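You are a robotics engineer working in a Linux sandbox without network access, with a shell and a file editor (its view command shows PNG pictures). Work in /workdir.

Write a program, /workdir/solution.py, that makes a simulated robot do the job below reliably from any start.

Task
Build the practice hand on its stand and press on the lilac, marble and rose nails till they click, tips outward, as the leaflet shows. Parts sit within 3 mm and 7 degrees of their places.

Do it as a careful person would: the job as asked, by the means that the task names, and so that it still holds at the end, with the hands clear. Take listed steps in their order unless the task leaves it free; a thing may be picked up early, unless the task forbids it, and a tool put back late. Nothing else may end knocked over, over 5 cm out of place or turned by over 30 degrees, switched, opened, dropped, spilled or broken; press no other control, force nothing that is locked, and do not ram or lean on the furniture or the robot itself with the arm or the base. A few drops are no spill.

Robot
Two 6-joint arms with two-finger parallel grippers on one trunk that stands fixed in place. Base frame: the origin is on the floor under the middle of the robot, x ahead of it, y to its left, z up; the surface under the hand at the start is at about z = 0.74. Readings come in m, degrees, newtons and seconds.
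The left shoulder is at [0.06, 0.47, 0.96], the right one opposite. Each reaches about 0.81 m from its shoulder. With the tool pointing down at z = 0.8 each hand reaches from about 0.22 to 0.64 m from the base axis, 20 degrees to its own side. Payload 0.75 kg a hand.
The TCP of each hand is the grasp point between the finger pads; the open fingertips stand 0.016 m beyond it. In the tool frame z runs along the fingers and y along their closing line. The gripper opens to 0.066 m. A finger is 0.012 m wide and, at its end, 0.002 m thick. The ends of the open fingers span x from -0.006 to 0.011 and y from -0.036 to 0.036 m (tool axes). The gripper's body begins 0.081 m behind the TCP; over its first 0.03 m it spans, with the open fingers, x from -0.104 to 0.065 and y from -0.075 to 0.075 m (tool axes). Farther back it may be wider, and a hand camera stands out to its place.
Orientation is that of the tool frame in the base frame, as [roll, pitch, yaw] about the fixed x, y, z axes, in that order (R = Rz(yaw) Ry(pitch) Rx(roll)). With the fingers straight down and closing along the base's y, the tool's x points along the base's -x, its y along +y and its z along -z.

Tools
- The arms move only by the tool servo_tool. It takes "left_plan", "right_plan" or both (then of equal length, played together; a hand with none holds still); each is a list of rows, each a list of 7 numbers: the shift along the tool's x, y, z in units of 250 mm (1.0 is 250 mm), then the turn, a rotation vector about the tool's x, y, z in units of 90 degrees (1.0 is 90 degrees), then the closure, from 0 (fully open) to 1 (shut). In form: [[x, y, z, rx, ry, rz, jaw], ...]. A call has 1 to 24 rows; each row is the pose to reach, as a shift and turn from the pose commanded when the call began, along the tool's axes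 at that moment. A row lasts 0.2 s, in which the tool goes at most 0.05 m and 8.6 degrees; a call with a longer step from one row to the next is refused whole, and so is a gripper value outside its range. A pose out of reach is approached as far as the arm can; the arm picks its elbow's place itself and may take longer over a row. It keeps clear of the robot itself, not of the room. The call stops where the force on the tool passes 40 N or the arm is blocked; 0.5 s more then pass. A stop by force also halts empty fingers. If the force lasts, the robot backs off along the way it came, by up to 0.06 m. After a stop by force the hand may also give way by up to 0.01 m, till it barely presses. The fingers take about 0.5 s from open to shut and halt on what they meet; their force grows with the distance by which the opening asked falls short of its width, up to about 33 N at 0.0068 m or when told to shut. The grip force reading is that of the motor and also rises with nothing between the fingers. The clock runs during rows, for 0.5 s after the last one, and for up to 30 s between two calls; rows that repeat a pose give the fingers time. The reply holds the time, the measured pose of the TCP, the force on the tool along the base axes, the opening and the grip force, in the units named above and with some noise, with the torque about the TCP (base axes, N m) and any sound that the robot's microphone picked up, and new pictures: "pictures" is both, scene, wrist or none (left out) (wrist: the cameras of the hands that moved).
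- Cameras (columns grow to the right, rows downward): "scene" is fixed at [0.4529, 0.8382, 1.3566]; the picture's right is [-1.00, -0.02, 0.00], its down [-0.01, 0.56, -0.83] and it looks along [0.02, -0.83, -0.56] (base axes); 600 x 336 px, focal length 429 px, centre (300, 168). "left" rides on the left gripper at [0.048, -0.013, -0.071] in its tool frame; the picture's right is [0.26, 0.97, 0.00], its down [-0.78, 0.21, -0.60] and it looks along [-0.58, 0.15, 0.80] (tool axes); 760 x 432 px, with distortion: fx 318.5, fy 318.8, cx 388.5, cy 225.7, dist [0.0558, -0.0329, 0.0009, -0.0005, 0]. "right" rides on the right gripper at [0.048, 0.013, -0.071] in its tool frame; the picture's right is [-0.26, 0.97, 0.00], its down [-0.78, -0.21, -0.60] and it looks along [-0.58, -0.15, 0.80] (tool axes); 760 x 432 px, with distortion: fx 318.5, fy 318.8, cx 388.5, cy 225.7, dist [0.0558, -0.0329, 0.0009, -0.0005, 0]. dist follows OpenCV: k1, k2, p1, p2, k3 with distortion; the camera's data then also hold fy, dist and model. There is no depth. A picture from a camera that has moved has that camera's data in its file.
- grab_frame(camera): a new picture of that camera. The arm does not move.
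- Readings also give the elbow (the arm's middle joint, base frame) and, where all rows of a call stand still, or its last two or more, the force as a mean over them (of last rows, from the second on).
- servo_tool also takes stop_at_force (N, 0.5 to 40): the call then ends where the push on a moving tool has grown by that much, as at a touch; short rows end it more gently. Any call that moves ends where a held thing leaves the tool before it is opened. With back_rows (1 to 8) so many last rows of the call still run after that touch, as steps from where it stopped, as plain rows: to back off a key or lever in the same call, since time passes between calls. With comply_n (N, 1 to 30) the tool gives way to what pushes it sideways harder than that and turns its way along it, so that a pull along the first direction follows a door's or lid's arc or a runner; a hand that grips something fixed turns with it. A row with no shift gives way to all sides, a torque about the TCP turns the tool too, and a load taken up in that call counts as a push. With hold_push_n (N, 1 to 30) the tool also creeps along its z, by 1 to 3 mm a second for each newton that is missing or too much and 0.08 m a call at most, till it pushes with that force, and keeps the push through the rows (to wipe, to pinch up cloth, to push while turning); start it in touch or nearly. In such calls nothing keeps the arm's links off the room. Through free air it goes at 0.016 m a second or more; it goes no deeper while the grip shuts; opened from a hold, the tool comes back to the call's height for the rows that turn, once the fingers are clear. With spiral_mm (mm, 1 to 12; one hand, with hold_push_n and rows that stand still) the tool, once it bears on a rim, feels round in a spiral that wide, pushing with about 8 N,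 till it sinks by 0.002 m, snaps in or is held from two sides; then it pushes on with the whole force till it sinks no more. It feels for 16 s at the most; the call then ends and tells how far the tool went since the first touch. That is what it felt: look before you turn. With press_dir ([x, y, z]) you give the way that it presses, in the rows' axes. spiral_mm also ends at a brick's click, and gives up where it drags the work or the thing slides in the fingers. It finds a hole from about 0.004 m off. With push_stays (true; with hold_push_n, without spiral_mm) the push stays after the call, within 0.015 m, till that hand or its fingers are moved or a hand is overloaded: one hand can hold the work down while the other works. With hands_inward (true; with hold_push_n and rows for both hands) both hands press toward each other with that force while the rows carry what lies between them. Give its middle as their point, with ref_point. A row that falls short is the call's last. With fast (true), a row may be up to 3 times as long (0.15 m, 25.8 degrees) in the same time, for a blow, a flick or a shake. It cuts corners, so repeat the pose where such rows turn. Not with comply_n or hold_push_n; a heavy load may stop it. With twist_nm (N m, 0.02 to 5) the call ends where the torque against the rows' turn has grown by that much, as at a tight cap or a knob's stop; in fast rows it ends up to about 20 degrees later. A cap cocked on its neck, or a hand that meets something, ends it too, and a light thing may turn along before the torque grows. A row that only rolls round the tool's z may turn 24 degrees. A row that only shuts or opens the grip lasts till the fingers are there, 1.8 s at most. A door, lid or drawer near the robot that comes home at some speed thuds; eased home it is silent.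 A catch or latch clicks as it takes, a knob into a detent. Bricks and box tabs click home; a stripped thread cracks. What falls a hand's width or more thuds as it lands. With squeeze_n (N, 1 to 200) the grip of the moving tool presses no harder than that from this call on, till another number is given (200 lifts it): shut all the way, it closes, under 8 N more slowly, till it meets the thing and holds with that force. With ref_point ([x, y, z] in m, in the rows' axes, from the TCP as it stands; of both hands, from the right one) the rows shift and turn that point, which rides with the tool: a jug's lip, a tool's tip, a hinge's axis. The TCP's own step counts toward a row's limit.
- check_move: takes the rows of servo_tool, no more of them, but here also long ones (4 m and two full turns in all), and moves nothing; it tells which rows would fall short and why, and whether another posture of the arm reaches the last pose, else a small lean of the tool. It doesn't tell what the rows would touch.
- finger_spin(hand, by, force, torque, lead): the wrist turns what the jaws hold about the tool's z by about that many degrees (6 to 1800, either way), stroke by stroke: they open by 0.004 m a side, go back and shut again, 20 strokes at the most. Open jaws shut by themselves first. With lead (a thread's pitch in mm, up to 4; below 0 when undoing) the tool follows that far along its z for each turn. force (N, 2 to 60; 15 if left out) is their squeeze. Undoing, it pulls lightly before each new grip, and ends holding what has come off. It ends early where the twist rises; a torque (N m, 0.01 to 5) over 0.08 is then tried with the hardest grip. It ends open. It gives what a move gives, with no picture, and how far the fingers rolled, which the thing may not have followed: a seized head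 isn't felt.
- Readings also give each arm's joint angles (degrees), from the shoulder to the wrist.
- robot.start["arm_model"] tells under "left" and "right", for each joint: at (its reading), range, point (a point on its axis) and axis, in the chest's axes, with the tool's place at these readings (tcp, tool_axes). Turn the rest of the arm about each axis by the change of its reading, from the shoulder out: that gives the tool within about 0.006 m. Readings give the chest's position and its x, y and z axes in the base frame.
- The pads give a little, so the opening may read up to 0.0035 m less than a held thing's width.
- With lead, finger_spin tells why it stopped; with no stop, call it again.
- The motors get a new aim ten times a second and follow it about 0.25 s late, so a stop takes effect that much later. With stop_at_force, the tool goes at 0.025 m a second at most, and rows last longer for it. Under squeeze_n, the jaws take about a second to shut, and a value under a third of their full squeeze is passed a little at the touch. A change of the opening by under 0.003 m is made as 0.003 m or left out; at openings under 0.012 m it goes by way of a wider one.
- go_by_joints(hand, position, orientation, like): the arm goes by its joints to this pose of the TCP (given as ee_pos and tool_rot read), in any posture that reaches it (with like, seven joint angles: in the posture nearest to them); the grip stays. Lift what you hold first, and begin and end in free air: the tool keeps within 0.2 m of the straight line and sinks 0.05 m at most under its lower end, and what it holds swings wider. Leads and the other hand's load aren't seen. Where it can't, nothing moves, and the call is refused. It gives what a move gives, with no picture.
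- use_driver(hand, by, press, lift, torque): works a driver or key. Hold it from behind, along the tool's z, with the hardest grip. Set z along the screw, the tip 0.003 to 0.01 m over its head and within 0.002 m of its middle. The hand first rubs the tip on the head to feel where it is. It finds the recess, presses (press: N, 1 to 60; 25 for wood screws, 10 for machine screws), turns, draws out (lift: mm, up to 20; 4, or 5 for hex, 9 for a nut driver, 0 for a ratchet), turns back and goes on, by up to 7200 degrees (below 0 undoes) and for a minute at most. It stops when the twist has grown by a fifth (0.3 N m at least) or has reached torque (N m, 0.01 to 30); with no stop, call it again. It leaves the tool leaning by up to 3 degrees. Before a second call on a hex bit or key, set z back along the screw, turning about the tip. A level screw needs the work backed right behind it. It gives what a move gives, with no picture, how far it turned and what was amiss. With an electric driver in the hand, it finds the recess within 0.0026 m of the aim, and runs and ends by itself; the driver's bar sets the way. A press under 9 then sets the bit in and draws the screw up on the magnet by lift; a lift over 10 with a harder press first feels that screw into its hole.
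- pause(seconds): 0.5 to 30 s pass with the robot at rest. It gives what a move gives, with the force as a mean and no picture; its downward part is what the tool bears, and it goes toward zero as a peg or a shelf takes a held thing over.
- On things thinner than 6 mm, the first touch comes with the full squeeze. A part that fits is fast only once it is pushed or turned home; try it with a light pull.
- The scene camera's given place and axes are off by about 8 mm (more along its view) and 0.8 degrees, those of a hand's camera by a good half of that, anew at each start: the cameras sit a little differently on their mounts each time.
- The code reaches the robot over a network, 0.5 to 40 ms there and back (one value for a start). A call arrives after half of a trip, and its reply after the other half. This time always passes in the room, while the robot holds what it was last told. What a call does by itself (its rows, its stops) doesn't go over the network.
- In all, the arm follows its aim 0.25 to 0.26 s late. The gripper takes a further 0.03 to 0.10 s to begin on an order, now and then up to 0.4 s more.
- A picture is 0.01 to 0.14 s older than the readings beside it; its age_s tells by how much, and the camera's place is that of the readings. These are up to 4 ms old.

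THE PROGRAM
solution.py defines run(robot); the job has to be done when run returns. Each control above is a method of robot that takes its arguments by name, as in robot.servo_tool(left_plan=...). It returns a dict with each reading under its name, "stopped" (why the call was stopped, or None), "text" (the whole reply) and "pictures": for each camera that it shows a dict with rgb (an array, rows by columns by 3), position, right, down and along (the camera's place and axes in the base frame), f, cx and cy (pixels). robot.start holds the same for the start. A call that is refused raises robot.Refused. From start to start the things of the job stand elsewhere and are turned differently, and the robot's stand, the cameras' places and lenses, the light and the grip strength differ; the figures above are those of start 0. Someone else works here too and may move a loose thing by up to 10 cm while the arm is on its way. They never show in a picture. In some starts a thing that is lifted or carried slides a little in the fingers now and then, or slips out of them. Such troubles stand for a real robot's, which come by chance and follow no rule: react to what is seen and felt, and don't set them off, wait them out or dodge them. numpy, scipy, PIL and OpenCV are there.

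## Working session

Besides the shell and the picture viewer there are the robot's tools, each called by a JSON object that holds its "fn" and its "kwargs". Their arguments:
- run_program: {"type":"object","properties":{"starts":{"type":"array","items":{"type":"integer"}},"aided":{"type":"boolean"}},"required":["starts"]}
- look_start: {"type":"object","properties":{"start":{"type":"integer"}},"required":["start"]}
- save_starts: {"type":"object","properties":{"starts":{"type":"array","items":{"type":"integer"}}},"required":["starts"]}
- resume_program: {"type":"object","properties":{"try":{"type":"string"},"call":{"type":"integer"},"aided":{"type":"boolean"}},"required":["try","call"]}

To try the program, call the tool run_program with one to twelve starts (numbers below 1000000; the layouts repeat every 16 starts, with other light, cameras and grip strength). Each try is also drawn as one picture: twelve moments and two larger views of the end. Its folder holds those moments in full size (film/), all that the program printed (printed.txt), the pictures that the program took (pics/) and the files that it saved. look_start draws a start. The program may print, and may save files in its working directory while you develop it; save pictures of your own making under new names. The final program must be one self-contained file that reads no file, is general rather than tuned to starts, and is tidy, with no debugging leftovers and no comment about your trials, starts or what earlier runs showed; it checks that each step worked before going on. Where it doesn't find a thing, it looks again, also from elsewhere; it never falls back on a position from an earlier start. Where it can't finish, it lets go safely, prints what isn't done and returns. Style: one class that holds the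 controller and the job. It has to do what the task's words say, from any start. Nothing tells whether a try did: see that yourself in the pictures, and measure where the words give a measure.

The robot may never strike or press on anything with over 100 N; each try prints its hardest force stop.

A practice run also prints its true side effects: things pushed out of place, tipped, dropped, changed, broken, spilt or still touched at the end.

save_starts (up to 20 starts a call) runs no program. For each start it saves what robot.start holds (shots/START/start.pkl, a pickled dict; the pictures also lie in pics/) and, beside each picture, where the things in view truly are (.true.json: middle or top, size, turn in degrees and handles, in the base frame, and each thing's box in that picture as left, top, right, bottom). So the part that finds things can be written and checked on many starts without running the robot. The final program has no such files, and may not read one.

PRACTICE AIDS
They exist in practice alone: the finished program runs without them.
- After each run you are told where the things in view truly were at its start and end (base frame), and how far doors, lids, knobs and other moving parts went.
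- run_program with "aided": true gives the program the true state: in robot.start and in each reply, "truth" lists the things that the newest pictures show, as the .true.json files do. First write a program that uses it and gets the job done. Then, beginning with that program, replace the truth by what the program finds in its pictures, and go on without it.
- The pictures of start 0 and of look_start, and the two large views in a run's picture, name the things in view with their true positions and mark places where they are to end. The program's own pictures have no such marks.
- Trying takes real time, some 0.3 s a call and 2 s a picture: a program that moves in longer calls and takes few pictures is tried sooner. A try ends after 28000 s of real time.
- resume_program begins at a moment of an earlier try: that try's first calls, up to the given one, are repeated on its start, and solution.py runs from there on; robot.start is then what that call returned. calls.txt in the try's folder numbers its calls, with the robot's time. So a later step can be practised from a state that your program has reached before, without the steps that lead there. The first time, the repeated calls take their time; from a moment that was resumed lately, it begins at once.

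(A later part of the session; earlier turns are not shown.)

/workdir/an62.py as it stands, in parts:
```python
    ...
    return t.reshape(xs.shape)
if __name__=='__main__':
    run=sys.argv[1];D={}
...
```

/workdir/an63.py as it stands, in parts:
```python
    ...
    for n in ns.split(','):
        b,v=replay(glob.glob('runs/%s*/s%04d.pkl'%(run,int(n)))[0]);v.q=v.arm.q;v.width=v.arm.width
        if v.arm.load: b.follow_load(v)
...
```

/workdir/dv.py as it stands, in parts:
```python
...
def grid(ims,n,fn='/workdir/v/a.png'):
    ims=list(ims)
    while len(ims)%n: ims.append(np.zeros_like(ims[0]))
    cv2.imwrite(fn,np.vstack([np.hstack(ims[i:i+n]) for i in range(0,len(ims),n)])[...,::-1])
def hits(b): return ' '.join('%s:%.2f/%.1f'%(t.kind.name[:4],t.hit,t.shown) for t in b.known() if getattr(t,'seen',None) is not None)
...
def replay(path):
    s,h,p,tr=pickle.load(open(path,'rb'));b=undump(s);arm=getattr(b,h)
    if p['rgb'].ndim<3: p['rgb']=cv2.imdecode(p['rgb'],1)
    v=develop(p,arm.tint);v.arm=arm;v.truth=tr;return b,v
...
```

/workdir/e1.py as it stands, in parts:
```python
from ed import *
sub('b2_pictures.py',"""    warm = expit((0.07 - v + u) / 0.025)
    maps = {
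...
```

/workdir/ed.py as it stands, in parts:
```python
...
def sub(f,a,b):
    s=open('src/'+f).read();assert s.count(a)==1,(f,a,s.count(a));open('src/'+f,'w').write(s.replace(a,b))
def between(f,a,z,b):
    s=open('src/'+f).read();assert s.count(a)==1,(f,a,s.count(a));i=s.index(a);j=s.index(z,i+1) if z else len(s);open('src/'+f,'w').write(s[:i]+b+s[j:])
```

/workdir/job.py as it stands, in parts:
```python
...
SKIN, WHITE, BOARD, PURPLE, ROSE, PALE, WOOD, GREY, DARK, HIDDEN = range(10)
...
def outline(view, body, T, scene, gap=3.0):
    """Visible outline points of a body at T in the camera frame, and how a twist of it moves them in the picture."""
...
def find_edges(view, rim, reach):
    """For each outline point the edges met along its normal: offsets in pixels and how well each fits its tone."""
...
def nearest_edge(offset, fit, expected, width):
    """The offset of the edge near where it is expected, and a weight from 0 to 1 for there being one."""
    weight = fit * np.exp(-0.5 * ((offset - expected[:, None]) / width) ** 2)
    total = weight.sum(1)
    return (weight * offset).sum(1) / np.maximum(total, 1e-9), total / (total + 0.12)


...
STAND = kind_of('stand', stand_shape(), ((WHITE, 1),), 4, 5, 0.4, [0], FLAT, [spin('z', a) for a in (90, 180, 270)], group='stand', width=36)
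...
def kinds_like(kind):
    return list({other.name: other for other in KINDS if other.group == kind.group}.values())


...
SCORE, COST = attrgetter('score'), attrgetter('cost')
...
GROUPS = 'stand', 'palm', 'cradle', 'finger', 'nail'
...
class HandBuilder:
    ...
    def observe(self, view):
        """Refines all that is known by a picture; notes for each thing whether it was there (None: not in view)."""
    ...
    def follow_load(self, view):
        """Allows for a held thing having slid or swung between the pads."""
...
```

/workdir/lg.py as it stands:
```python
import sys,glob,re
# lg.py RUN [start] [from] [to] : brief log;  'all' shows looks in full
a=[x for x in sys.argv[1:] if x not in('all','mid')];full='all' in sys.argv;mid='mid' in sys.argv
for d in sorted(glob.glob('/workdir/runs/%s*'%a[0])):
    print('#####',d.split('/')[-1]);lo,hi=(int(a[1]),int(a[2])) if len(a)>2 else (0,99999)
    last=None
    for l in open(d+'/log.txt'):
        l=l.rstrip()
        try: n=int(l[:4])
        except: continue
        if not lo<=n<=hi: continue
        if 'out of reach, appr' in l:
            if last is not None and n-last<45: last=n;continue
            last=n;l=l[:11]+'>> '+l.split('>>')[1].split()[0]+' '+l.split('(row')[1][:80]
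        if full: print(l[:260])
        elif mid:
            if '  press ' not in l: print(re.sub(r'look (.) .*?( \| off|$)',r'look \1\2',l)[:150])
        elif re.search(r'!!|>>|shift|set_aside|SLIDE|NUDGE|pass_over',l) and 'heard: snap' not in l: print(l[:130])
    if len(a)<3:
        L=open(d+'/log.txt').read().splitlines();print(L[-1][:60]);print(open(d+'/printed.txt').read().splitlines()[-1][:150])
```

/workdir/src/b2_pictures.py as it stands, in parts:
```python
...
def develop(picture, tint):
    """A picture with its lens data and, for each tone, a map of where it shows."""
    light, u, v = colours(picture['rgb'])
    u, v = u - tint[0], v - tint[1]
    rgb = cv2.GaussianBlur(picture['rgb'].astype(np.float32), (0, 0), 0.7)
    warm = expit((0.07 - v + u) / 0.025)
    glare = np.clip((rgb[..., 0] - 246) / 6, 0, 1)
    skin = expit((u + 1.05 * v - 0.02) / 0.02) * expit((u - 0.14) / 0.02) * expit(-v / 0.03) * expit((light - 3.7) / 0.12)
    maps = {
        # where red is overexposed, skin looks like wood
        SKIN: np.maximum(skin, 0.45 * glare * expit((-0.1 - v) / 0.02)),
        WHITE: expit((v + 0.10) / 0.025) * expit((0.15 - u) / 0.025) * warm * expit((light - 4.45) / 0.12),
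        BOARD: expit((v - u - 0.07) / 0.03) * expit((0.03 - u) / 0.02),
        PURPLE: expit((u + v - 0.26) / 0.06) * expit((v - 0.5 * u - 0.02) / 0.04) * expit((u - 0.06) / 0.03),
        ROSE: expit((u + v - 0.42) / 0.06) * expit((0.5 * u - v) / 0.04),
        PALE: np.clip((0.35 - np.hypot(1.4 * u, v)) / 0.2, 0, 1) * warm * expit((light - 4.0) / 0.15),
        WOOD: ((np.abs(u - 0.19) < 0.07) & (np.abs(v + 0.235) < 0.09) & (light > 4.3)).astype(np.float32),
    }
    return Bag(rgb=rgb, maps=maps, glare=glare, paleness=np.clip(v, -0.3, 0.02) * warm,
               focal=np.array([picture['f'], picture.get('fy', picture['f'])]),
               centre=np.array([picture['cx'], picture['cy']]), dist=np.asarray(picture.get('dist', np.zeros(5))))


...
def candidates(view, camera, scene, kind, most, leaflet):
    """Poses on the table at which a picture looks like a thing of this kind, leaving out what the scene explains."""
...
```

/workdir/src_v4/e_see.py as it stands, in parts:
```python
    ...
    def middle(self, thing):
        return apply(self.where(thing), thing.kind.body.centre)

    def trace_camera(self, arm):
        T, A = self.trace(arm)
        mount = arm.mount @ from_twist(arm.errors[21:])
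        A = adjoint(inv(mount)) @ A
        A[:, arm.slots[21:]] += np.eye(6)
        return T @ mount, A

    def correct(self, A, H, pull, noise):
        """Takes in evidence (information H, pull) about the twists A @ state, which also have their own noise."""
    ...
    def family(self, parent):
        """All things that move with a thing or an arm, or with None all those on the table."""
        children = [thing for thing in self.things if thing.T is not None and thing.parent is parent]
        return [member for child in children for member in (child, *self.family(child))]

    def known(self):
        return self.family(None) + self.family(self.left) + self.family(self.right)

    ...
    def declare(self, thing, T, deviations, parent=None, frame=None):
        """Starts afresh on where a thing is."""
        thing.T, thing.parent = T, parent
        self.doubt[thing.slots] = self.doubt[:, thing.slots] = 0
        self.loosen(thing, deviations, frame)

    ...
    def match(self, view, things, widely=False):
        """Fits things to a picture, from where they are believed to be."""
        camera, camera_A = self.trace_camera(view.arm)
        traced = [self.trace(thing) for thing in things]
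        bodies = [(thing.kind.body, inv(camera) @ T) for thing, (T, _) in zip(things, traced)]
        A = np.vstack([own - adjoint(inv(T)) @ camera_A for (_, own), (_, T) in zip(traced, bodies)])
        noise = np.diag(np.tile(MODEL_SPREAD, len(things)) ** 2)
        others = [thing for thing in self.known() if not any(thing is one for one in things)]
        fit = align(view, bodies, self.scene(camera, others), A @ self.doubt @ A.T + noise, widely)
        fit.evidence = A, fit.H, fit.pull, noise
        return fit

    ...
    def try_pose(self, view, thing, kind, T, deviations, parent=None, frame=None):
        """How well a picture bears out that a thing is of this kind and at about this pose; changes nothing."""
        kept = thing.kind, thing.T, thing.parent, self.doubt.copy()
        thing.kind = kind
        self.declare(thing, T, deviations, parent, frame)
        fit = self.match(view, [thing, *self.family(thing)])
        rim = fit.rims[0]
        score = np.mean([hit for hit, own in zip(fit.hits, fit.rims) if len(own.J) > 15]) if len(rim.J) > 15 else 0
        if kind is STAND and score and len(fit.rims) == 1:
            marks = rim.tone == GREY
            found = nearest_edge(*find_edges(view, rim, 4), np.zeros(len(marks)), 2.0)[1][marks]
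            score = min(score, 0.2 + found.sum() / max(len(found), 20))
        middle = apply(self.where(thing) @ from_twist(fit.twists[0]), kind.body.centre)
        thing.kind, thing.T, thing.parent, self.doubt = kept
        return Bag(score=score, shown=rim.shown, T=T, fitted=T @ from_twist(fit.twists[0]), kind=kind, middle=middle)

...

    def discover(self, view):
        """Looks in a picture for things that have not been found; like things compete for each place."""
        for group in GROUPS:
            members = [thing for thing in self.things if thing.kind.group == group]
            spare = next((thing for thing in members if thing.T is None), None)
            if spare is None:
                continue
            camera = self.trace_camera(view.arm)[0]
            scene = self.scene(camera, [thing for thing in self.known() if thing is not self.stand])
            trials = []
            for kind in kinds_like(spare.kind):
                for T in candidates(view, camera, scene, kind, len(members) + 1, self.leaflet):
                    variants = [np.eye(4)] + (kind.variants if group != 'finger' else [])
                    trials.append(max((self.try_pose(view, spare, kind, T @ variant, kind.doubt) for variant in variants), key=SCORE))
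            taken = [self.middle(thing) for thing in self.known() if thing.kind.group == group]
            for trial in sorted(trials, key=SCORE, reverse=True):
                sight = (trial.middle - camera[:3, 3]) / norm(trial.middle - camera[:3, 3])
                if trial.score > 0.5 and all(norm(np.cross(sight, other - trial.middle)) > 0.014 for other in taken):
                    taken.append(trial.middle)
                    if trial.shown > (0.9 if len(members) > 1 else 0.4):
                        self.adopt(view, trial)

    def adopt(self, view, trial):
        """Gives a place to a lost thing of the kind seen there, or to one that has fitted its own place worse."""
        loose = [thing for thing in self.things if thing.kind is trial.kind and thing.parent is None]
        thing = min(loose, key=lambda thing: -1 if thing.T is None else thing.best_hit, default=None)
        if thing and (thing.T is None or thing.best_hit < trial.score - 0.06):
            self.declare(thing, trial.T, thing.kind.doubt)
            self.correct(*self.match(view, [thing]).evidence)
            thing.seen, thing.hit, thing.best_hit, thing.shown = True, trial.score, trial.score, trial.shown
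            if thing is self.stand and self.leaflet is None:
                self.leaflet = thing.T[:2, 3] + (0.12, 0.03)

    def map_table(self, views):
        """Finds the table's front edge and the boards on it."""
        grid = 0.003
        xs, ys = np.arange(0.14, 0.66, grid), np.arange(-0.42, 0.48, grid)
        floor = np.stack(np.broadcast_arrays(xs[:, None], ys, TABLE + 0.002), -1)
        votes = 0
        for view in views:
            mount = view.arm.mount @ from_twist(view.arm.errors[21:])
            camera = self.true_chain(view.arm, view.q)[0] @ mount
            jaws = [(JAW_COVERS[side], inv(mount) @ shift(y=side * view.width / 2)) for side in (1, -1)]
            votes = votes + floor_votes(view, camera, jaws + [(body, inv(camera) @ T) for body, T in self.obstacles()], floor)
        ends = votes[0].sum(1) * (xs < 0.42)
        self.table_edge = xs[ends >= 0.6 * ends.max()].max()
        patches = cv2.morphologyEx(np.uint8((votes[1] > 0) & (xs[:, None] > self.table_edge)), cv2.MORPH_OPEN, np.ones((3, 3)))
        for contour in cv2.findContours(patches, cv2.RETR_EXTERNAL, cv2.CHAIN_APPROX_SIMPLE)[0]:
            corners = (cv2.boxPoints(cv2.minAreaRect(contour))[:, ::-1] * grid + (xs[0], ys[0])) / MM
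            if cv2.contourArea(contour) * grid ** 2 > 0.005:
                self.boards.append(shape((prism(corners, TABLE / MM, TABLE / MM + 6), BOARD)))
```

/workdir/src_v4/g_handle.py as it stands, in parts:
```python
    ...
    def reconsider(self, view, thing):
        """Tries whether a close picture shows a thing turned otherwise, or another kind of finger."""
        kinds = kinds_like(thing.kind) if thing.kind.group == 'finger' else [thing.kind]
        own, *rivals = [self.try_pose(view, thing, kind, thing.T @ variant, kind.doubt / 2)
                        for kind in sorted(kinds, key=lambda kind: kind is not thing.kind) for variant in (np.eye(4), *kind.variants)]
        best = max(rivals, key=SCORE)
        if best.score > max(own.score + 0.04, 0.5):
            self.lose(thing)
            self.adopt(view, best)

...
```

View /workdir/v/a.png

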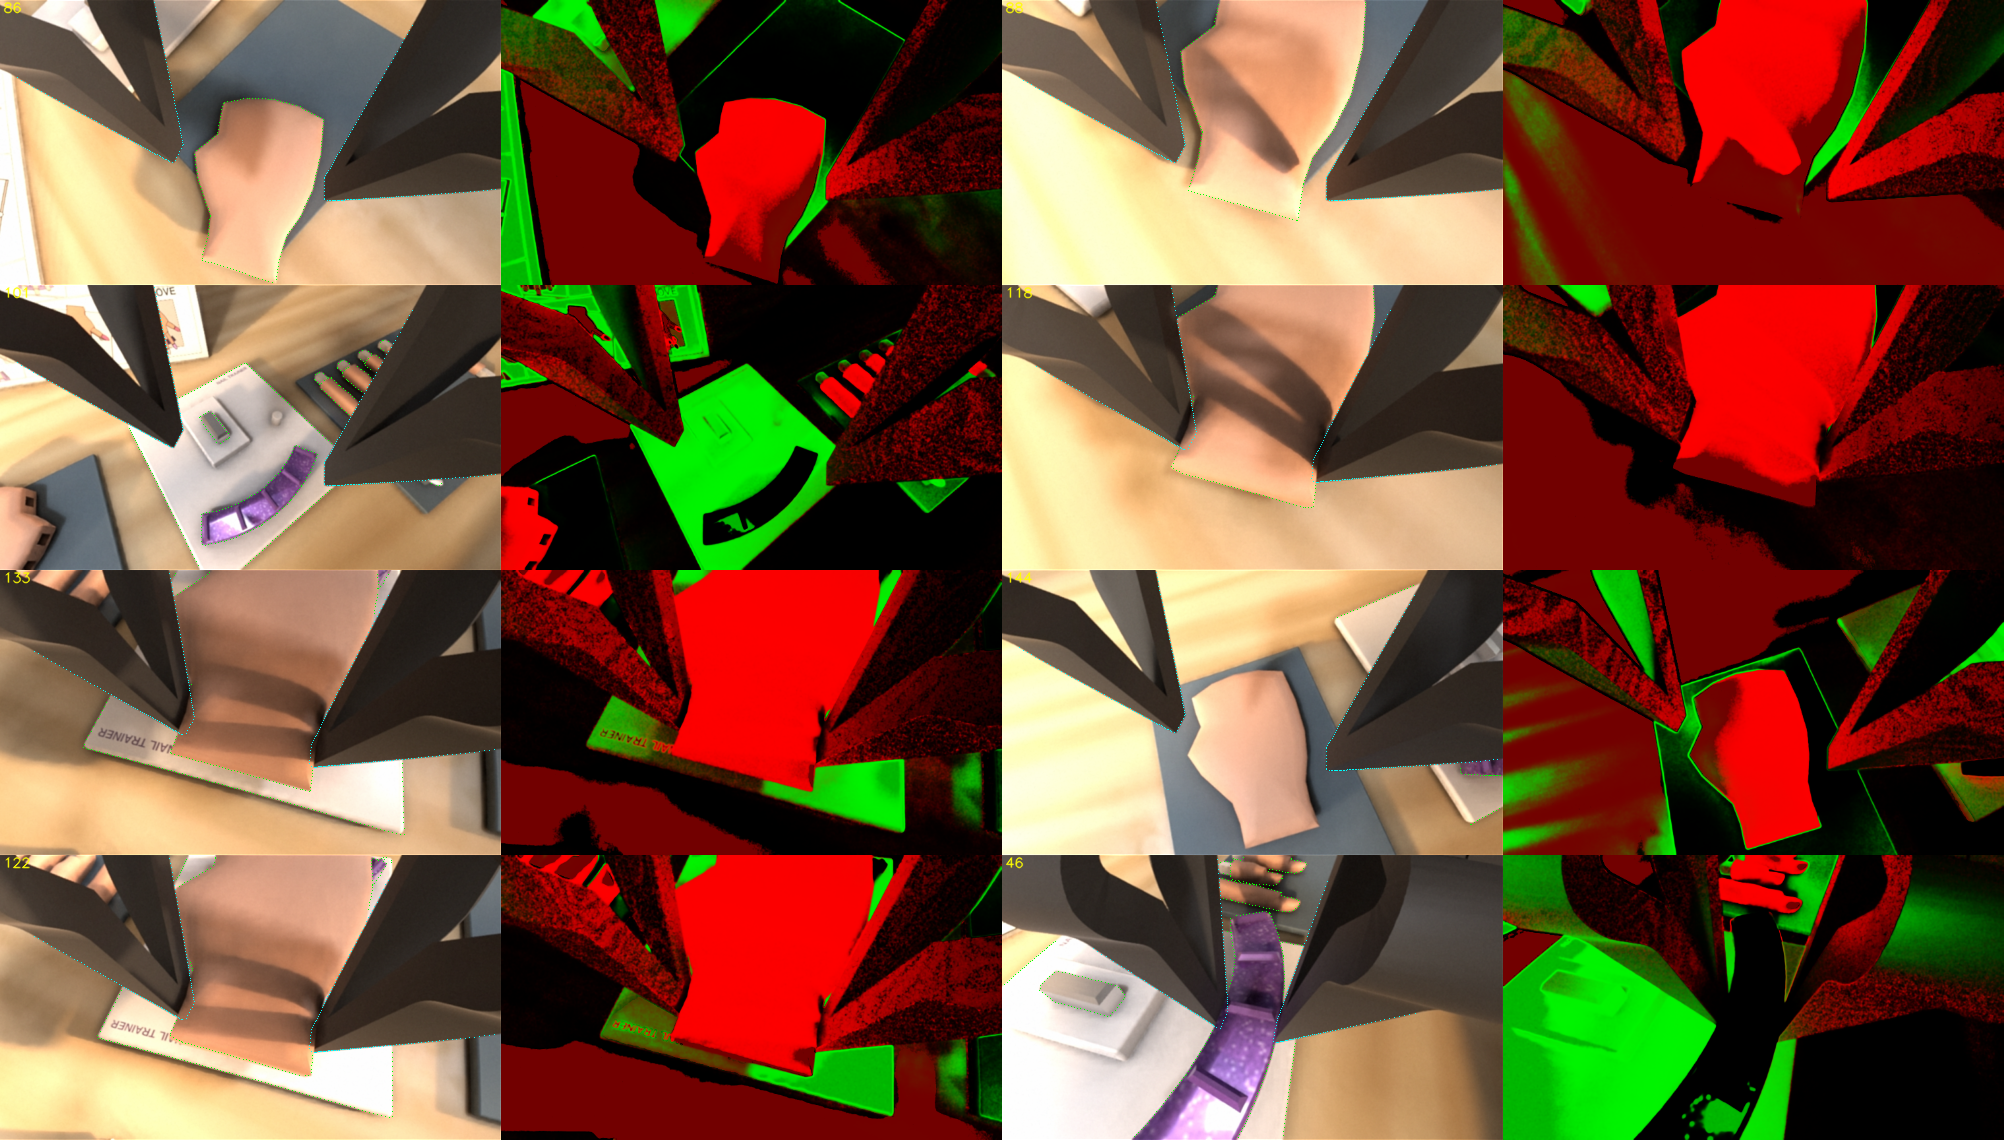

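```bash
cd /workdir && cat > e2.py <<'E'
from ed import *
sub('b2_pictures.py',"""        WOOD: ((np.abs(u - 0.19) < 0.07) & (np.abs(v + 0.235) < 0.09) & (light > 4.3)).astype(np.float32),""",
"""        WOOD: np.maximum(np.abs(u - 0.19) < 0.07, glare) * (np.abs(v + 0.235) < 0.11) * (light > 4.3),""")
sub('e_see.py',"""        fit = self.match(view, [thing, *self.family(thing)])
        rim = fit.rims[0]""","""        fit = max((self.match(view, [thing, *self.family(thing)], widely) for widely in {False, kind is STAND}), key=SCORE)
        rim = fit.rims[0]""")
between('e_see.py',"    def discover(self, view):","    def map_table","""    def discover(self, view):
        \"\"\"Looks in a picture for things that have not been found; like things compete for each place.\"\"\"
        for group in GROUPS:
            members = [thing for thing in self.things if thing.kind.group == group]
            spare = next((thing for thing in members if thing.T is None), None)
            if spare is None or self.leaflet is None and spare is not self.stand:
                continue
            camera = self.trace_camera(view.arm)[0]
            scene = self.scene(camera, [thing for thing in self.known() if thing is not self.stand])
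            trials = []
            for kind in kinds_like(spare.kind):
                for T in candidates(view, camera, scene, kind, len(members) + 1, self.leaflet):
                    variants = [np.eye(4)] + (kind.variants if group != 'finger' else [])
                    *others, best = sorted((self.try_pose(view, spare, kind, T @ variant, kind.doubt) for variant in variants), key=SCORE)
                    if kind is not STAND or best.score > others[-1].score + 0.1:
                        trials.append(best)
            taken = [self.middle(thing) for thing in self.known() if thing.kind.group == group]
            for trial in sorted(trials, key=SCORE, reverse=True):
                sight = (trial.middle - camera[:3, 3]) / norm(trial.middle - camera[:3, 3])
                if trial.score > 0.5 and all(norm(np.cross(sight, other - trial.middle)) > 0.014 for other in taken):
                    taken.append(trial.middle)
                    if trial.shown > (0.9 if len(members) > 1 else 0.4):
                        self.adopt(trial)

    def adopt(self, trial):
        \"\"\"Gives a place to a lost thing of the kind seen there, or to one that has fitted its own place worse.\"\"\"
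        loose = [thing for thing in self.things if thing.kind is trial.kind and thing.parent is None]
        thing = min(loose, key=lambda thing: -1 if thing.T is None else thing.best_hit, default=None)
        if thing and (thing.T is None or thing.best_hit < trial.score - 0.06):
            self.declare(thing, trial.T, thing.kind.doubt)
            self.correct(*self.match(trial.view, [thing, *self.family(thing)], trial.widely).evidence)
            thing.seen, thing.hit, thing.best_hit, thing.shown = True, trial.score, trial.score, trial.shown
            if thing is self.stand and self.leaflet is None:
                self.leaflet = thing.T[:2, 3] + (0.12, 0.03)

""")
sub('e_see.py',"""        fit.evidence = A, fit.H, fit.pull, noise
""","""        fit.evidence, fit.widely = (A, fit.H, fit.pull, noise), widely
""")
sub('e_see.py',"kind=kind, middle=middle)","kind=kind, middle=middle,\n                   view=view, widely=fit.widely)")
sub('g_handle.py',"self.adopt(view, best)","self.adopt(best)")
E
python3 e2.py && ./build.sh && python3 an33.py 041_start48 041_start49 041_start50 041_start51 041_start52 041_start53 > /tmp/a.txt & 
cd /workdir; sleep 3; python3 an33.py 041_start55 041_start56 041_start57 041_start58 041_start59 041_start60 > /tmp/b.txt; wait; cat /tmp/a.txt /tmp/b.txt | cut -c1-330
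```

```text
041_start48 48 edge 0.254 [array([414., 279.]), array([ 398., -169.])] [array([160.1, 220.8]), array([198., 207.])]
stand 2,1,0|1|t0/0  cradle -0,-1,-0|1|t4/0  palm -1,2,-2|1|t1/0  long f 3,0,0|0|t0/0  medium 4,0,0|0|t0/0  medium 5,-0,0|1|t0/0  short  4,-0,0|0|t0/0  thumb 4,0,0|0|t0/0  marble 4,-0,1|-1|t0/0  marble 3,-1,1|-1|t0/0  lilac  4,-120,0|-2|t1/0  lilac  3,-1,1|-1|t0/0
041_start49 49 edge 0.266 [array([461., 274.]), array([ 444., -172.])] [array([159., 216.]), array([201., 207.])]
stand 0,-3,-0|0|t0/0  cradle 1,-3,0|0|t6/5  palm 2,-3,-0|0|t1/0  long f -0,-2,0|-1|t0/0  medium -0,-2,0|-0|t0/0  medium -1,-2,0|-0|t0/0  short  -0,-2,0|-0|t0/0  thumb -0,-2,0|-0|t0/0  marble -1,-1,1|-1|t0/0  marble -1,-1,1|-1|t0/0  lilac  -2,-2,1|-1|t0/0  lilac  -1,-1,1|-2|t0/0  rose n -1,-1,1|-1|t0/0
041_start50 50 edge 0.314 [array([518., 300.]), array([ 491., -174.])] [array([157.7, 220.7]), array([198., 210.])]
stand -2,-4,-0|0|t0/0  cradle -2,-2,-0|-1|t7/8  palm -1,-3,-1|-0|t0/0  long f -2,-4,1|-57|t4/90  medium -4,-4,0|-1|t0/0  medium -3,-4,0|-1|t0/0  short  -4,-5,0|0|t0/0  thumb -3,-4,0|-0|t0/0  marble -4,-3,1|-1|t0/0  marble -5,-3,1|-1|t0/0  lilac  -4,-3,1|-1|t0/0  lilac  -5,-3,1|-1|t0/0  rose n -4,-3,1|-1|t0/0
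041_start51 51 edge 0.215 [array([407., 276.]), array([ 392., -169.])] [array([156., 216.]), array([198., 207.])]
stand -2,-0,-0|0|t0/0  cradle -3,1,-1|1|t9/12  palm -3,1,-2|0|t0/0  long f -2,-0,1|0|t0/0  medium -2,-1,-1|-1|t1/3  medium -2,-0,0|0|t0/0  short  -1,-1,0|0|t0/0  thumb -2,-0,0|0|t0/0  marble -3,-1,0|-0|t0/0  marble -4,-1,1|-0|t0/0  lilac  -3,-1,1|-1|t0/0  lilac  -4,-1,1|-0|t0/0  rose n -4,-1,-1|0|t1/0
041_start52 52 edge 0.323 [array([520., 277.]), array([ 502., -175.])] [array([158.5, 218.9]), array([200.5, 210.8])]
stand 7,-5,-0|0|t0/0  cradle 8,-3,-1|-0|t4/5  palm 7,-3,-1|0|t0/0  long f 6,-4,1|-1|t2/0  medium 7,-5,1|-1|t3/2  medium 5,-5,0|-1|t2/0  short  6,-4,0|-0|t0/0  thumb 6,-4,1|-0|t0/0  marble 5,-3,1|-1|t0/0  marble 5,-4,1|-1|t0/0  lilac  5,-3,1|-1|t0/0  lilac  4,-4,1|-1|t0/0  rose n 5,-3,1|-2|t0/0
041_start53 53 edge 0.215 [array([ 393., -169.]), array([393., 269.])] [array([201., 207.]), array([158.3, 218.9])]
stand -1,0,-0|-0|t0/0  cradle -2,-0,0|1|t3/0  palm -1,0,-1|-0|t0/0  long f -1,1,1|-0|t0/0  medium -1,0,0|-0|t0/0  medium -1,1,0|-0|t0/0  short  -1,1,0|-0|t0/0  thumb -0,1,0|1|t0/0  marble -2,1,1|-0|t0/0  marble -1,1,1|-0|t0/0  lilac  -2,1,1|-0|t0/0  lilac nail LOST  rose n -2,1,1|0|t0/0
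041_start55 55 edge 0.218 [array([425., 281.]), array([ 391., -174.])] [array([158.4, 217.9]), array([201., 210.])]
stand -2,-4,-0|-1|t0/0  cradle -1,-1,-3|-1|t6/0  palm 1,-2,-3|-1|t1/0  long f -4,-3,0|-0|t0/0  medium -6,-5,1|-1|t5/6  medium -4,-5,0|-1|t0/0  short  -5,-5,0|-1|t0/0  thumb -2,-5,1|-0|t14/14  marble -5,-3,1|-0|t0/0  marble nail LOST  lilac  -5,-4,1|-1|t0/0  lilac nail LOST  rose n -6,-4,0|-1|t1/0
041_start56 56 edge 0.212 [array([422., 252.]), array([ 395., -167.])] [array([159.8, 219.4]), array([198., 207.])]
stand -3,4,-0|1|t0/0  cradle -5,2,-1|1|t1/0  palm -5,3,-0|1|t0/0  long f -1,4,0|1|t0/0  medium -1,4,0|0|t0/0  medium 0,3,-1|0|t7/9  short  -1,3,0|0|t0/0  thumb -1,4,0|0|t0/0  marble -1,3,1|1|t0/0  marble -2,2,1|0|t0/0  lilac  -1,3,-1|0|t1/0  lilac  -2,2,1|0|t0/0  rose n -1,3,1|0|t0/0
041_start57 57 edge 0.266 [array([ 446., -225.]), array([428., 222.])] [array([198., 210.]), array([162.5, 222.1])]
stand 1,-4,-0|-0|t0/0  cradle 1,-2,-1|-0|t2/0  palm 2,-3,-0|-0|t1/0  long f 1,-4,0|-0|t0/0  medium 0,-6,0|-1|t0/0  medium -1,-5,0|-0|t0/0  short  -0,-5,0|-0|t0/0  thumb 0,-5,0|-0|t0/0  marble -1,-4,1|-2|t0/0  marble -1,-4,1|-1|t0/0  lilac  -1,-4,1|-1|t0/0  lilac  -1,-4,1|-1|t0/0  rose n -1,-4,1|-1|t0/0
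041_start58 58 edge 0.221 [array([413., 275.]), array([ 398., -173.])] [array([153., 216.]), array([198., 207.])]
stand 4,-2,-0|0|t0/0  cradle 5,-0,-2|-2|t5/8  palm 5,-1,-3|0|t1/0  long f 3,-2,0|-1|t0/0  medium 3,-3,0|-0|t0/0  medium 2,-3,0|-0|t0/0  short  3,-3,0|-1|t0/0  thumb 3,-3,0|-1|t0/0  marble 3,-2,1|-0|t0/0  marble 2,-1,2|1|t2/0  lilac  3,-1,3|0|t2/0  lilac nail LOST  rose n 2,-2,0|-0|t1/0
041_start59 59 edge 0.266 [array([ 446., -218.]), array([411., 241.])] [array([198., 207.]), array([158.1, 219.5])]
stand -0,2,-0|0|t0/0  cradle -1,1,1|1|t7/0  palm -1,2,-1|0|t0/0  long f 2,3,0|-0|t0/0  medium 1,2,0|0|t0/0  medium 1,2,-0|1|t7/11  short  1,2,0|0|t0/0  thumb -0,2,0|1|t0/0  marble 0,2,1|-1|t0/0  marble -0,2,1|-0|t0/0  lilac  1,2,1|-1|t0/0  lilac  0,2,1|-1|t0/0  rose n 0,2,1|-2|t0/0
041_start60 60 edge 0.266 [array([ 445., -223.]), array([438., 217.])] [array([195., 207.]), array([158.1, 220.1])]
stand -1,-2,0|0|t0/0  cradle -4,-5,-2|1|t2/0  palm -3,-1,-1|0|t0/0  long f -0,-3,0|0|t0/0  medium -0,-3,0|0|t0/0  medium 2,-3,0|-0|t0/0  short  0,-3,0|0|t0/0  thumb -0,-2,0|0|t0/0  marble -1,-3,0|-1|t0/0  marble -1,-3,1|-1|t0/0  lilac  -0,-3,1|-0|t0/0  lilac  -1,-3,0|-0|t0/0  rose n -1,-3,1|-1|t0/0
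```

```bash
cd /workdir && cat an53.py; python3 an53.py 041 | cut -c1-200 | head -90
```

```text
from dv import *
# palm insertions: estimate against truth at each look
for d in sorted(glob.glob('runs/'+sys.argv[1]+'*')):
    L=open(d+'/log.txt').read().splitlines();step=None;o=[]
    for i,l in enumerate(L):
        m=re.search(r'== (.*) failures',l)
        if m: step=m.group(1)
        if step!='palm': continue
        if 'aligned' in l: o.append('A'+l.split('off')[1][:16]+']')
        if '!!' in l: o.append('!!')
        if ' look ' in l and 'off' in l:
            b,v=replay(d+'/s%04d.pkl'%int(l[:4]));e=np.array(l.split('off [')[1][:-1].split(),float);T={t['name']:t for t in v.truth}
            if e[2]>25 or 'practice palm' not in T or 'hand stand' not in T: continue
            p,s=T['practice palm'],T['hand stand'];r=spin('z',-s['yaw'])[:3,:3]@(np.array(p['centre'])-s['centre'])+STAND.body.centre-PALM.body.centre-b.steps['palm'].seat[:3,3]
            o.append('%d e%s t%s/%d'%(int(l[:4]),e[[0,1,2,5]],r*1e3,p['yaw']-s['yaw']))
    print(d[-2:],'\n   '.join([re.sub(' +',' ',' '.join(o[k:k+4])) for k in range(0,min(len(o),12),4)]))
48 !! !! 122 e[ 0.7 -0.4 19.1 -0.4] t[ 0.9 0.7 21. ]/0 A [ 0.1 1.8 17.2]
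   A [ 0.2 -0.6 6.2] 133 e[ 0. -0.2 11.4 0. ] t[-0.1 0.8 13. ]/0 !! 162 e[ 0.1 0.6 19. 0. ] t[-0.1 0.8 20. ]/0
   A [ 0.1 -0.9 15.5] A [-0.1 -1.1 11.4] 172 e[ 0.7 0.2 12.1 -0.3] t[ 0.9 0.7 13. ]/0 !!
49 89 e[-0. -0.7 18.7 -0.3] t[ 0.6 -1.8 20. ]/0 A [-0.6 -0.4 15.7] A [-0.4 -0.4 8.3] 98 e[-0.2 -0.3 4.4 0. ] t[-0.5 -0.8 6. ]/0
   100 e[-0.1 -0.1 1.1 -0.2] t[-0.5 -0.8 2. ]/0 102 e[ 0. 0.1 1. -0.1] t[ 0.5 -0.8 2. ]/0 104 e[0. 0.1 0.6 0.2] t[ 0.5 -0.8 2. ]/0 107 e[-0.1 0.5 0.4 0.1] t[ 0.5 -0.8 1. ]/0
50 103 e[ 1.2 -0.7 19.6 -0. ] t[ 0.6 -1.8 21. ]/0 A [-0.1 0.3 17.3] A [-0.3 -0.5 9.5] 109 e[ 0.3 -0.1 5.7 -0. ] t[-0.5 -0.8 7. ]/0
   111 e[ 0.2 -0.1 0.3 -0. ] t[-0.5 -0.8 2. ]/0 114 e[ 0.2 -0.2 0.2 0. ] t[-0.5 -0.8 1. ]/0
51 98 e[ 1.3 -0.2 18.4 0.2] t[ 1.9 -0.5 18. ]/0 A [-0.1 0.4 16.5] A [-0.3 -0.3 10.9] 103 e[-0. 0.2 6.4 0.1] t[-0.1 -0.4 8. ]/0
   105 e[ 0. 0.3 -0.3 0. ] t[-0.1 -0.4 2. ]/0 108 e[-0. 0.3 -0.5 -0.5] t[-0.1 -0.4 1. ]/0
52 
53 88 e[ 0.6 -1.7 20.1 0.4] t[ 0.7 -2.3 21. ]/0 A [-0.2 -0.4 16.6] A [ 0.1 -0.6 10.8] 99 e[ 0.3 0.3 5.5 -0.1] t[-0.1 -0.2 7. ]/0
   101 e[ 0.7 0.8 -0.8 0.2] t[-0.1 -0.2 2. ]/0 104 e[ 0.2 0. -0.5 -0.6] t[-0.1 -0.2 1. ]/0
55 81 e[ 0.2 -1.5 18.2 -0.1] t[ 0.1 -2.1 19. ]/-1 A [-0.2 -0.4 16.5] A [ 0.4 0. 12.8] 88 e[-0.2 -0.3 8.2 0.2] t[ 0.3 -0.1 9. ]/0
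   90 e[ 0. -0.2 0.5 -0.4] t[ 0.3 -0.1 2. ]/-1 93 e[-0. -0.3 0.3 -0.5] t[ 0.3 -0.1 1. ]/-1
56 89 e[ 0.2 -0.8 17.5 0.1] t[-0.2 -1.4 18. ]/0 A [-0.2 -0.3 17.7] A [ 0.1 -0.6 10.4] 96 e[ 0.5 -0.1 6.6 0.1] t[-0.1 -0.4 8. ]/0
   98 e[0.8 0.6 0.5 0.3] t[-0.1 -0.4 2. ]/0 101 e[ 0.2 -0. -0.1 -0.4] t[-0.1 -0.4 1. ]/0
57 109 e[ 1. 1.6 18.9 0.1] t[-0.5 1.3 20. ]/0 A [-0.1 -0.1 17.4] A [ 0.3 -0.5 12.2] 113 e[ 1. -0. 11.9 -0.6] t[ 0.2 -0.8 13. ]/-1
   !! 123 e[-0.9 -0.8 15.5 0.1] t[-1.9 -1.5 17. ]/0 A [-0.1 -0.1 16.5] A [ 0.5 -0.3 11.3]
   132 e[ 0.6 -0.2 5.1 0.1] t[-0.8 -0.7 6. ]/0 134 e[ 0.8 -0. 0.6 -0.2] t[-0.8 -0.7 2. ]/0 137 e[ 0. -0.1 0.5 -0.4] t[-0.8 -0.7 1. ]/0
58 !! 83 e[-46.1 -0. -17. 8.1] t[-46.5 -3.7 3. ]/11 !! 100 e[-41.9 -3.8 13.2 9.4] t[-47.5 -3.7 16. ]/11
   104 e[-0.5 1.3 19.9 0.1] t[ 0.5 1.3 22. ]/1 A [ 0.3 1.9 15.4] A [-0.3 0.2 10. ] 116 e[-0.5 -0.2 6.7 -0. ] t[0.5 0.3 8. ]/0
   118 e[-0.3 -0.1 0.6 -0.1] t[0.5 0.3 2. ]/0 121 e[-0. -0.2 0.5 0.2] t[ 0.5 -0.7 1. ]/0
59 103 e[-0.3 -0.7 20.2 -0.1] t[ 1.1 -0.9 22. ]/0 A [-0.5 0.4 17.5] A [ 0.2 0.3 11.7] 113 e[ 0.7 0.7 11.5 -0.2] t[ 2. 0.2 13. ]/0
   !! 124 e[ 0.2 0.3 17.9 -0. ] t[ 1. 0.1 20. ]/0 A [ 0.2 0.3 17.9] A [ 0.1 0.2 12. ]
   127 e[-0.5 -0. 3.5 -0.1] t[ 0.1 -1. 5. ]/0 129 e[-0.4 0.4 1.1 -0.2] t[1. 0.1 3. ]/0 131 e[-0.5 0.4 0.6 -0.2] t[1. 0.1 3. ]/0 134 e[-0.1 -0.2 0.1 0.1] t[0. 0. 1.]/0
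60 108 e[ 0.8 0.4 18.2 0.1] t[ 0. 0.1 19. ]/-1 A [ 0.2 0.5 17.7] A [ 0.2 -0.5 12.1] 116 e[ 0.4 -0.5 5.9 -0.2] t[ 0.1 -0.9 7. ]/-1
   118 e[0.3 0. 1.9 0.6] t[-1. 0.1 3. ]/0 120 e[ 0.2 -0.3 1. 0.6] t[ 0.1 -0.9 2. ]/0 122 e[ 0.4 -0.4 0.8 0.2] t[ 0.1 -0.9 2. ]/0 125 e[-0.2 -0.2 0.4 0.2] t[ 0.1 -0.9 1. ]/0
```

```bash
cd /workdir && cat > an64.py <<'E'
from dv import *
# poor hits of things at looks
for d in sorted(glob.glob('runs/'+sys.argv[1]+'*')):
    o=[];n=0
    for l in open(d+'/log.txt'):
        if ' look ' not in l: continue
        n+=1
        for k,h,s in re.findall(r'(\w{4}):([\d.]+)/([\d.]+)',l):
            if float(h)<.5 and float(s)>=.4: o.append('%d %s %s/%s'%(int(l[:4]),k,h[1:],s))
    print(d[5:],n,len(o),' | '.join(o[:14]))
E
python3 an64.py 041 | cut -c1-330; python3 lg.py 041_start60 0 2000 mid | sed -n '/== middle nail/,$p' | grep -v "look\|aligned\|width" | cut -c1-110 | head -60
```

```text
041_start48 81 29 46 thum .49/0.8 | 91 medi .49/0.4 | 108 palm .45/0.9 | 118 palm .41/0.4 | 133 stan .41/0.4 | 172 stan .44/0.4 | 176 palm .36/0.4 | 178 marb .10/0.4 | 178 palm .37/0.4 | 190 stan .45/0.4 | 192 stan .44/0.4 | 194 stan .37/0.4 | 197 palm .42/0.4 | 199 marb .10/0.5
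041_start49 121 11 341 crad .38/0.4 | 341 long .46/0.4 | 343 crad .37/0.4 | 354 medi .44/0.5 | 511 medi .42/0.6 | 527 medi .44/0.4 | 596 shor .37/0.5 | 644 crad .33/0.4 | 650 thum .36/0.5 | 652 thum .33/0.5 | 670 thum .24/0.4
041_start50 137 9 375 crad .44/0.4 | 377 crad .44/0.4 | 391 crad .44/0.4 | 391 medi .48/0.4 | 561 medi .46/0.5 | 576 medi .48/0.4 | 688 marb .30/0.4 | 695 thum .40/0.5 | 712 thum .29/0.4
041_start51 123 15 271 marb .48/1.0 | 316 crad .38/0.4 | 318 crad .43/0.4 | 326 crad .39/0.4 | 332 medi .49/0.4 | 364 crad .46/0.4 | 408 stan .49/0.4 | 552 stan .48/0.4 | 556 medi .36/0.5 | 624 crad .35/0.4 | 626 crad .38/0.4 | 633 crad .38/0.4 | 633 thum .33/0.4 | 635 thum .37/0.5
041_start52 43 10 78 stan .30/1.2 | 101 stan .25/0.4 | 104 stan .46/0.4 | 106 stan .44/0.4 | 108 stan .24/0.4 | 111 stan .45/0.4 | 113 stan .42/0.4 | 115 stan .26/0.4 | 131 stan .17/0.7 | 190 stan .25/0.4
041_start53 130 92 328 crad .36/0.4 | 330 crad .37/0.4 | 367 marb .00/0.5 | 369 marb .00/0.9 | 373 marb .00/0.9 | 436 crad .49/0.6 | 475 marb .27/0.4 | 490 crad .44/0.4 | 604 palm .00/0.4 | 604 long .00/0.6 | 604 marb .00/0.6 | 604 medi .00/0.8 | 604 medi .00/0.7 | 604 shor .00/0.5
041_start55 118 7 98 shor .44/0.6 | 313 crad .34/0.4 | 315 crad .42/0.4 | 550 medi .40/0.5 | 567 medi .49/0.4 | 576 shor .43/0.5 | 640 thum .41/0.5
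041_start56 126 24 155 lila .49/1.0 | 190 long .46/0.5 | 323 crad .38/0.4 | 323 medi .49/0.7 | 325 crad .36/0.4 | 329 crad .34/0.4 | 329 medi .46/0.5 | 331 medi .46/0.4 | 335 medi .44/0.6 | 419 palm .46/0.5 | 570 medi .42/0.6 | 574 medi .30/0.6 | 576 medi .43/0.5 | 609 shor .40/0.5
041_start57 132 20 143 medi .43/0.4 | 151 medi .47/0.4 | 341 crad .38/0.4 | 343 crad .36/0.4 | 349 crad .31/0.4 | 383 marb .36/0.9 | 398 long .29/0.4 | 398 marb .48/0.5 | 411 long .44/0.5 | 411 marb .35/0.9 | 413 marb .40/0.9 | 418 marb .46/1.0 | 449 marb .19/0.9 | 451 marb .25/0.9
041_start58 149 154 140 thum .46/0.9 | 142 thum .48/0.7 | 197 palm .38/0.7 | 330 crad .28/0.4 | 336 crad .22/0.4 | 364 long .47/0.5 | 366 palm .47/0.5 | 444 marb .00/0.6 | 446 marb .00/0.7 | 448 marb .00/0.7 | 470 medi .03/0.4 | 475 crad .37/0.5 | 475 palm .06/0.5 | 475 marb .00/1.0
041_start59 187 9 335 crad .31/0.4 | 368 marb .00/0.5 | 370 marb .00/0.9 | 374 marb .00/0.9 | 412 shor .41/0.4 | 439 crad .45/0.6 | 508 long .28/0.4 | 508 medi .40/0.5 | 523 crad .42/0.5
041_start60 144 22 116 crad .33/0.5 | 391 crad .47/0.5 | 391 palm .34/0.6 | 391 long .49/0.7 | 391 medi .47/0.7 | 391 thum .36/0.6 | 395 palm .49/0.5 | 439 palm .41/0.6 | 441 palm .37/0.6 | 480 palm .41/0.6 | 572 palm .32/0.6 | 572 thum .37/0.6 | 579 thum .37/0.6 | 613 palm .37/0.4
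 324  851s == middle nail failures 0
 324  862s grasp marble nail right cost 13 lean 32 at [ 369.2 -261.8  758. ]
 338  884s present
 346  906s let_go
 350  913s press_on
 353  996s hold_palm
 383 1066s    >> stopped in row 4 (right hand): the force on the tool passed its limit at 41 N (the readings a
 383 1066s   !! in press the right hand was stopped
 383 1066s recover
 386 1072s review
 391 1088s == middle nail failures 1
 391 1088s press_on
 391 1127s   !! in press_on the middle nail cannot be pressed as the stand is placed
 391 1127s recover
 391 1127s review
 393 1149s == middle nail failures 2
 393 1149s press_on
 393 1199s   !! in press_on the middle nail cannot be pressed as the stand is placed
 393 1199s recover
 393 1199s review
 395 1212s == middle nail failures 3
 395 1212s press_on
 395 1272s   !! in press_on the middle nail cannot be pressed as the stand is placed
 395 1272s recover
 395 1272s review
 397 1289s == middle nail failures 4
 397 1289s press_on
 400 1348s hold_palm
 435 1446s   !! in press_on the middle nail did not click
 435 1446s recover
 436 1448s review
 439 1457s == middle nail failures 5
 439 1457s press_on
 439 1507s   !! in press_on the middle nail cannot be pressed as the stand is placed
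 439 1507s recover
 439 1507s review
 441 1532s == middle nail failures 6
 441 1532s press_on
 443 1604s hold_palm
 477 1700s   !! in press_on the middle nail did not click
 477 1700s recover
 478 1701s review
 480 1709s == middle nail failures 7
 480 1709s press_on
 484 1779s hold_palm
 522 1886s   !! in press_on the middle nail did not click
 522 1886s recover
 523 1887s review
 527 1896s == middle nail failures 8
 527 1896s press_on
 531 1949s hold_palm
 567 2040s   !! in press_on the middle nail did not click
 567 2040s recover
 568 2042s review
 572 2053s == middle nail failures 9
 572 2053s press_on
 576 2106s hold_palm
 601 2175s    >> heard: snap
 609 2188s == DONE middle nail [-0.3 -0.6  0.1  0.5 -0.  -3.8]
 609 2188s == ring nail failures 0
```

```bash
cd /workdir && cat > an65.py <<'E'
from dv import *
# edges found along the outline of things, coloured by weight
def marks(b,v,sc,crop,tag):
    cam=b.trace_camera(v.arm)[0];scene=b.scene(cam,b.known());x0,y0,x1,y1=crop
    im=np.clip(v.rgb,0,255).astype(np.uint8)
    im=cv2.warpAffine(im,np.array([[1/sc,0,x0+.5/sc-.5],[0,1/sc,y0+.5/sc-.5]]),(int((x1-x0)*sc),int((y1-y0)*sc)),flags=cv2.INTER_CUBIC|cv2.WARP_INVERSE_MAP)
    for body,T in scene[4:]:
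        r=outline(v,body,T,scene)
        if len(r.J)<2: continue
        w=nearest_edge(*find_edges(v,r,4),np.zeros(len(r.J)),.9)[1]
        for q,x in zip(np.round((r.pixels-[x0,y0]+.5)*sc-.5).astype(int),w): cv2.circle(im,tuple(map(int,q)),1,(0,255,0) if x>.5 else (0,0,255),-1)
    im=np.ascontiguousarray(im[::-1,::-1]);cv2.putText(im,tag,(3,12),0,.45,(255,255,0),1,cv2.LINE_AA);return im
if __name__=='__main__':
    ims=[]
    for a in sys.argv[1:]:
        run,ns=a.split(':')
        for n in ns.split(','):
            b,v=replay(glob.glob('runs/%s*/s%04d.pkl'%(run,int(n)))[0]);v.q=v.arm.q;v.width=v.arm.width
            if v.arm.load: b.follow_load(v)
            b.observe(v);print(n,hits(b));cx=410 if v.arm.name=='left' else 370
            ims.append(marks(b,v,1.6,(cx-150,0,cx+150,400),run[-2:]+':'+n))
    grid(ims,4)
E
python3 an65.py 041_start49:596,650,670,341 041_start50:712 041_start56:574 041_start51:633,556
```

```text
596 stan:0.85/0.4 crad:0.65/0.4 palm:0.79/0.6 long:0.78/0.4 marb:0.85/0.4 medi:0.67/0.3 lila:0.85/1.0 medi:0.73/0.5 marb:0.86/0.7 shor:0.37/0.5 lila:0.67/0.3
650 stan:0.73/0.1 crad:0.26/0.3 palm:0.71/0.6 long:0.50/0.4 marb:0.70/0.3 medi:0.72/0.4 lila:0.82/0.3 medi:0.58/0.2 marb:0.55/0.4 thum:0.36/0.5 rose:0.70/1.0
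670 stan:0.66/0.1 crad:0.34/0.2 palm:0.58/0.1 long:0.49/0.2 marb:0.42/0.2 medi:0.73/0.3 lila:0.82/0.3 medi:0.63/0.1 marb:0.63/0.4 lila:0.76/0.9 thum:0.24/0.4 rose:0.76/0.9
341 stan:0.63/0.1 crad:0.38/0.4 palm:0.76/0.2 long:0.46/0.4 medi:0.66/0.7 medi:0.57/0.2 thum:0.79/0.5
712 stan:0.81/0.1 crad:0.38/0.2 palm:0.42/0.2 long:0.59/0.2 marb:0.32/0.2 medi:0.62/0.3 lila:0.76/0.3 shor:0.78/0.3 lila:0.76/0.9 thum:0.27/0.4 rose:0.77/0.9
574 crad:0.70/0.5 palm:0.67/0.6 long:0.69/0.4 marb:0.88/0.6 medi:0.30/0.6 lila:0.57/0.7 thum:0.75/0.7 lila:0.82/1.0 rose:0.86/1.0
633 stan:0.64/0.1 crad:0.38/0.4 palm:0.72/0.6 long:0.56/0.3 marb:0.46/0.1 medi:0.77/0.4 lila:0.86/0.5 medi:0.55/0.1 marb:0.52/0.2 lila:0.75/0.2 thum:0.33/0.4 rose:0.76/1.0
556 crad:0.73/0.4 palm:0.62/0.6 long:0.75/0.3 medi:0.36/0.5 lila:0.65/0.8 thum:0.77/0.7 lila:0.79/1.0 rose:0.88/1.0
```

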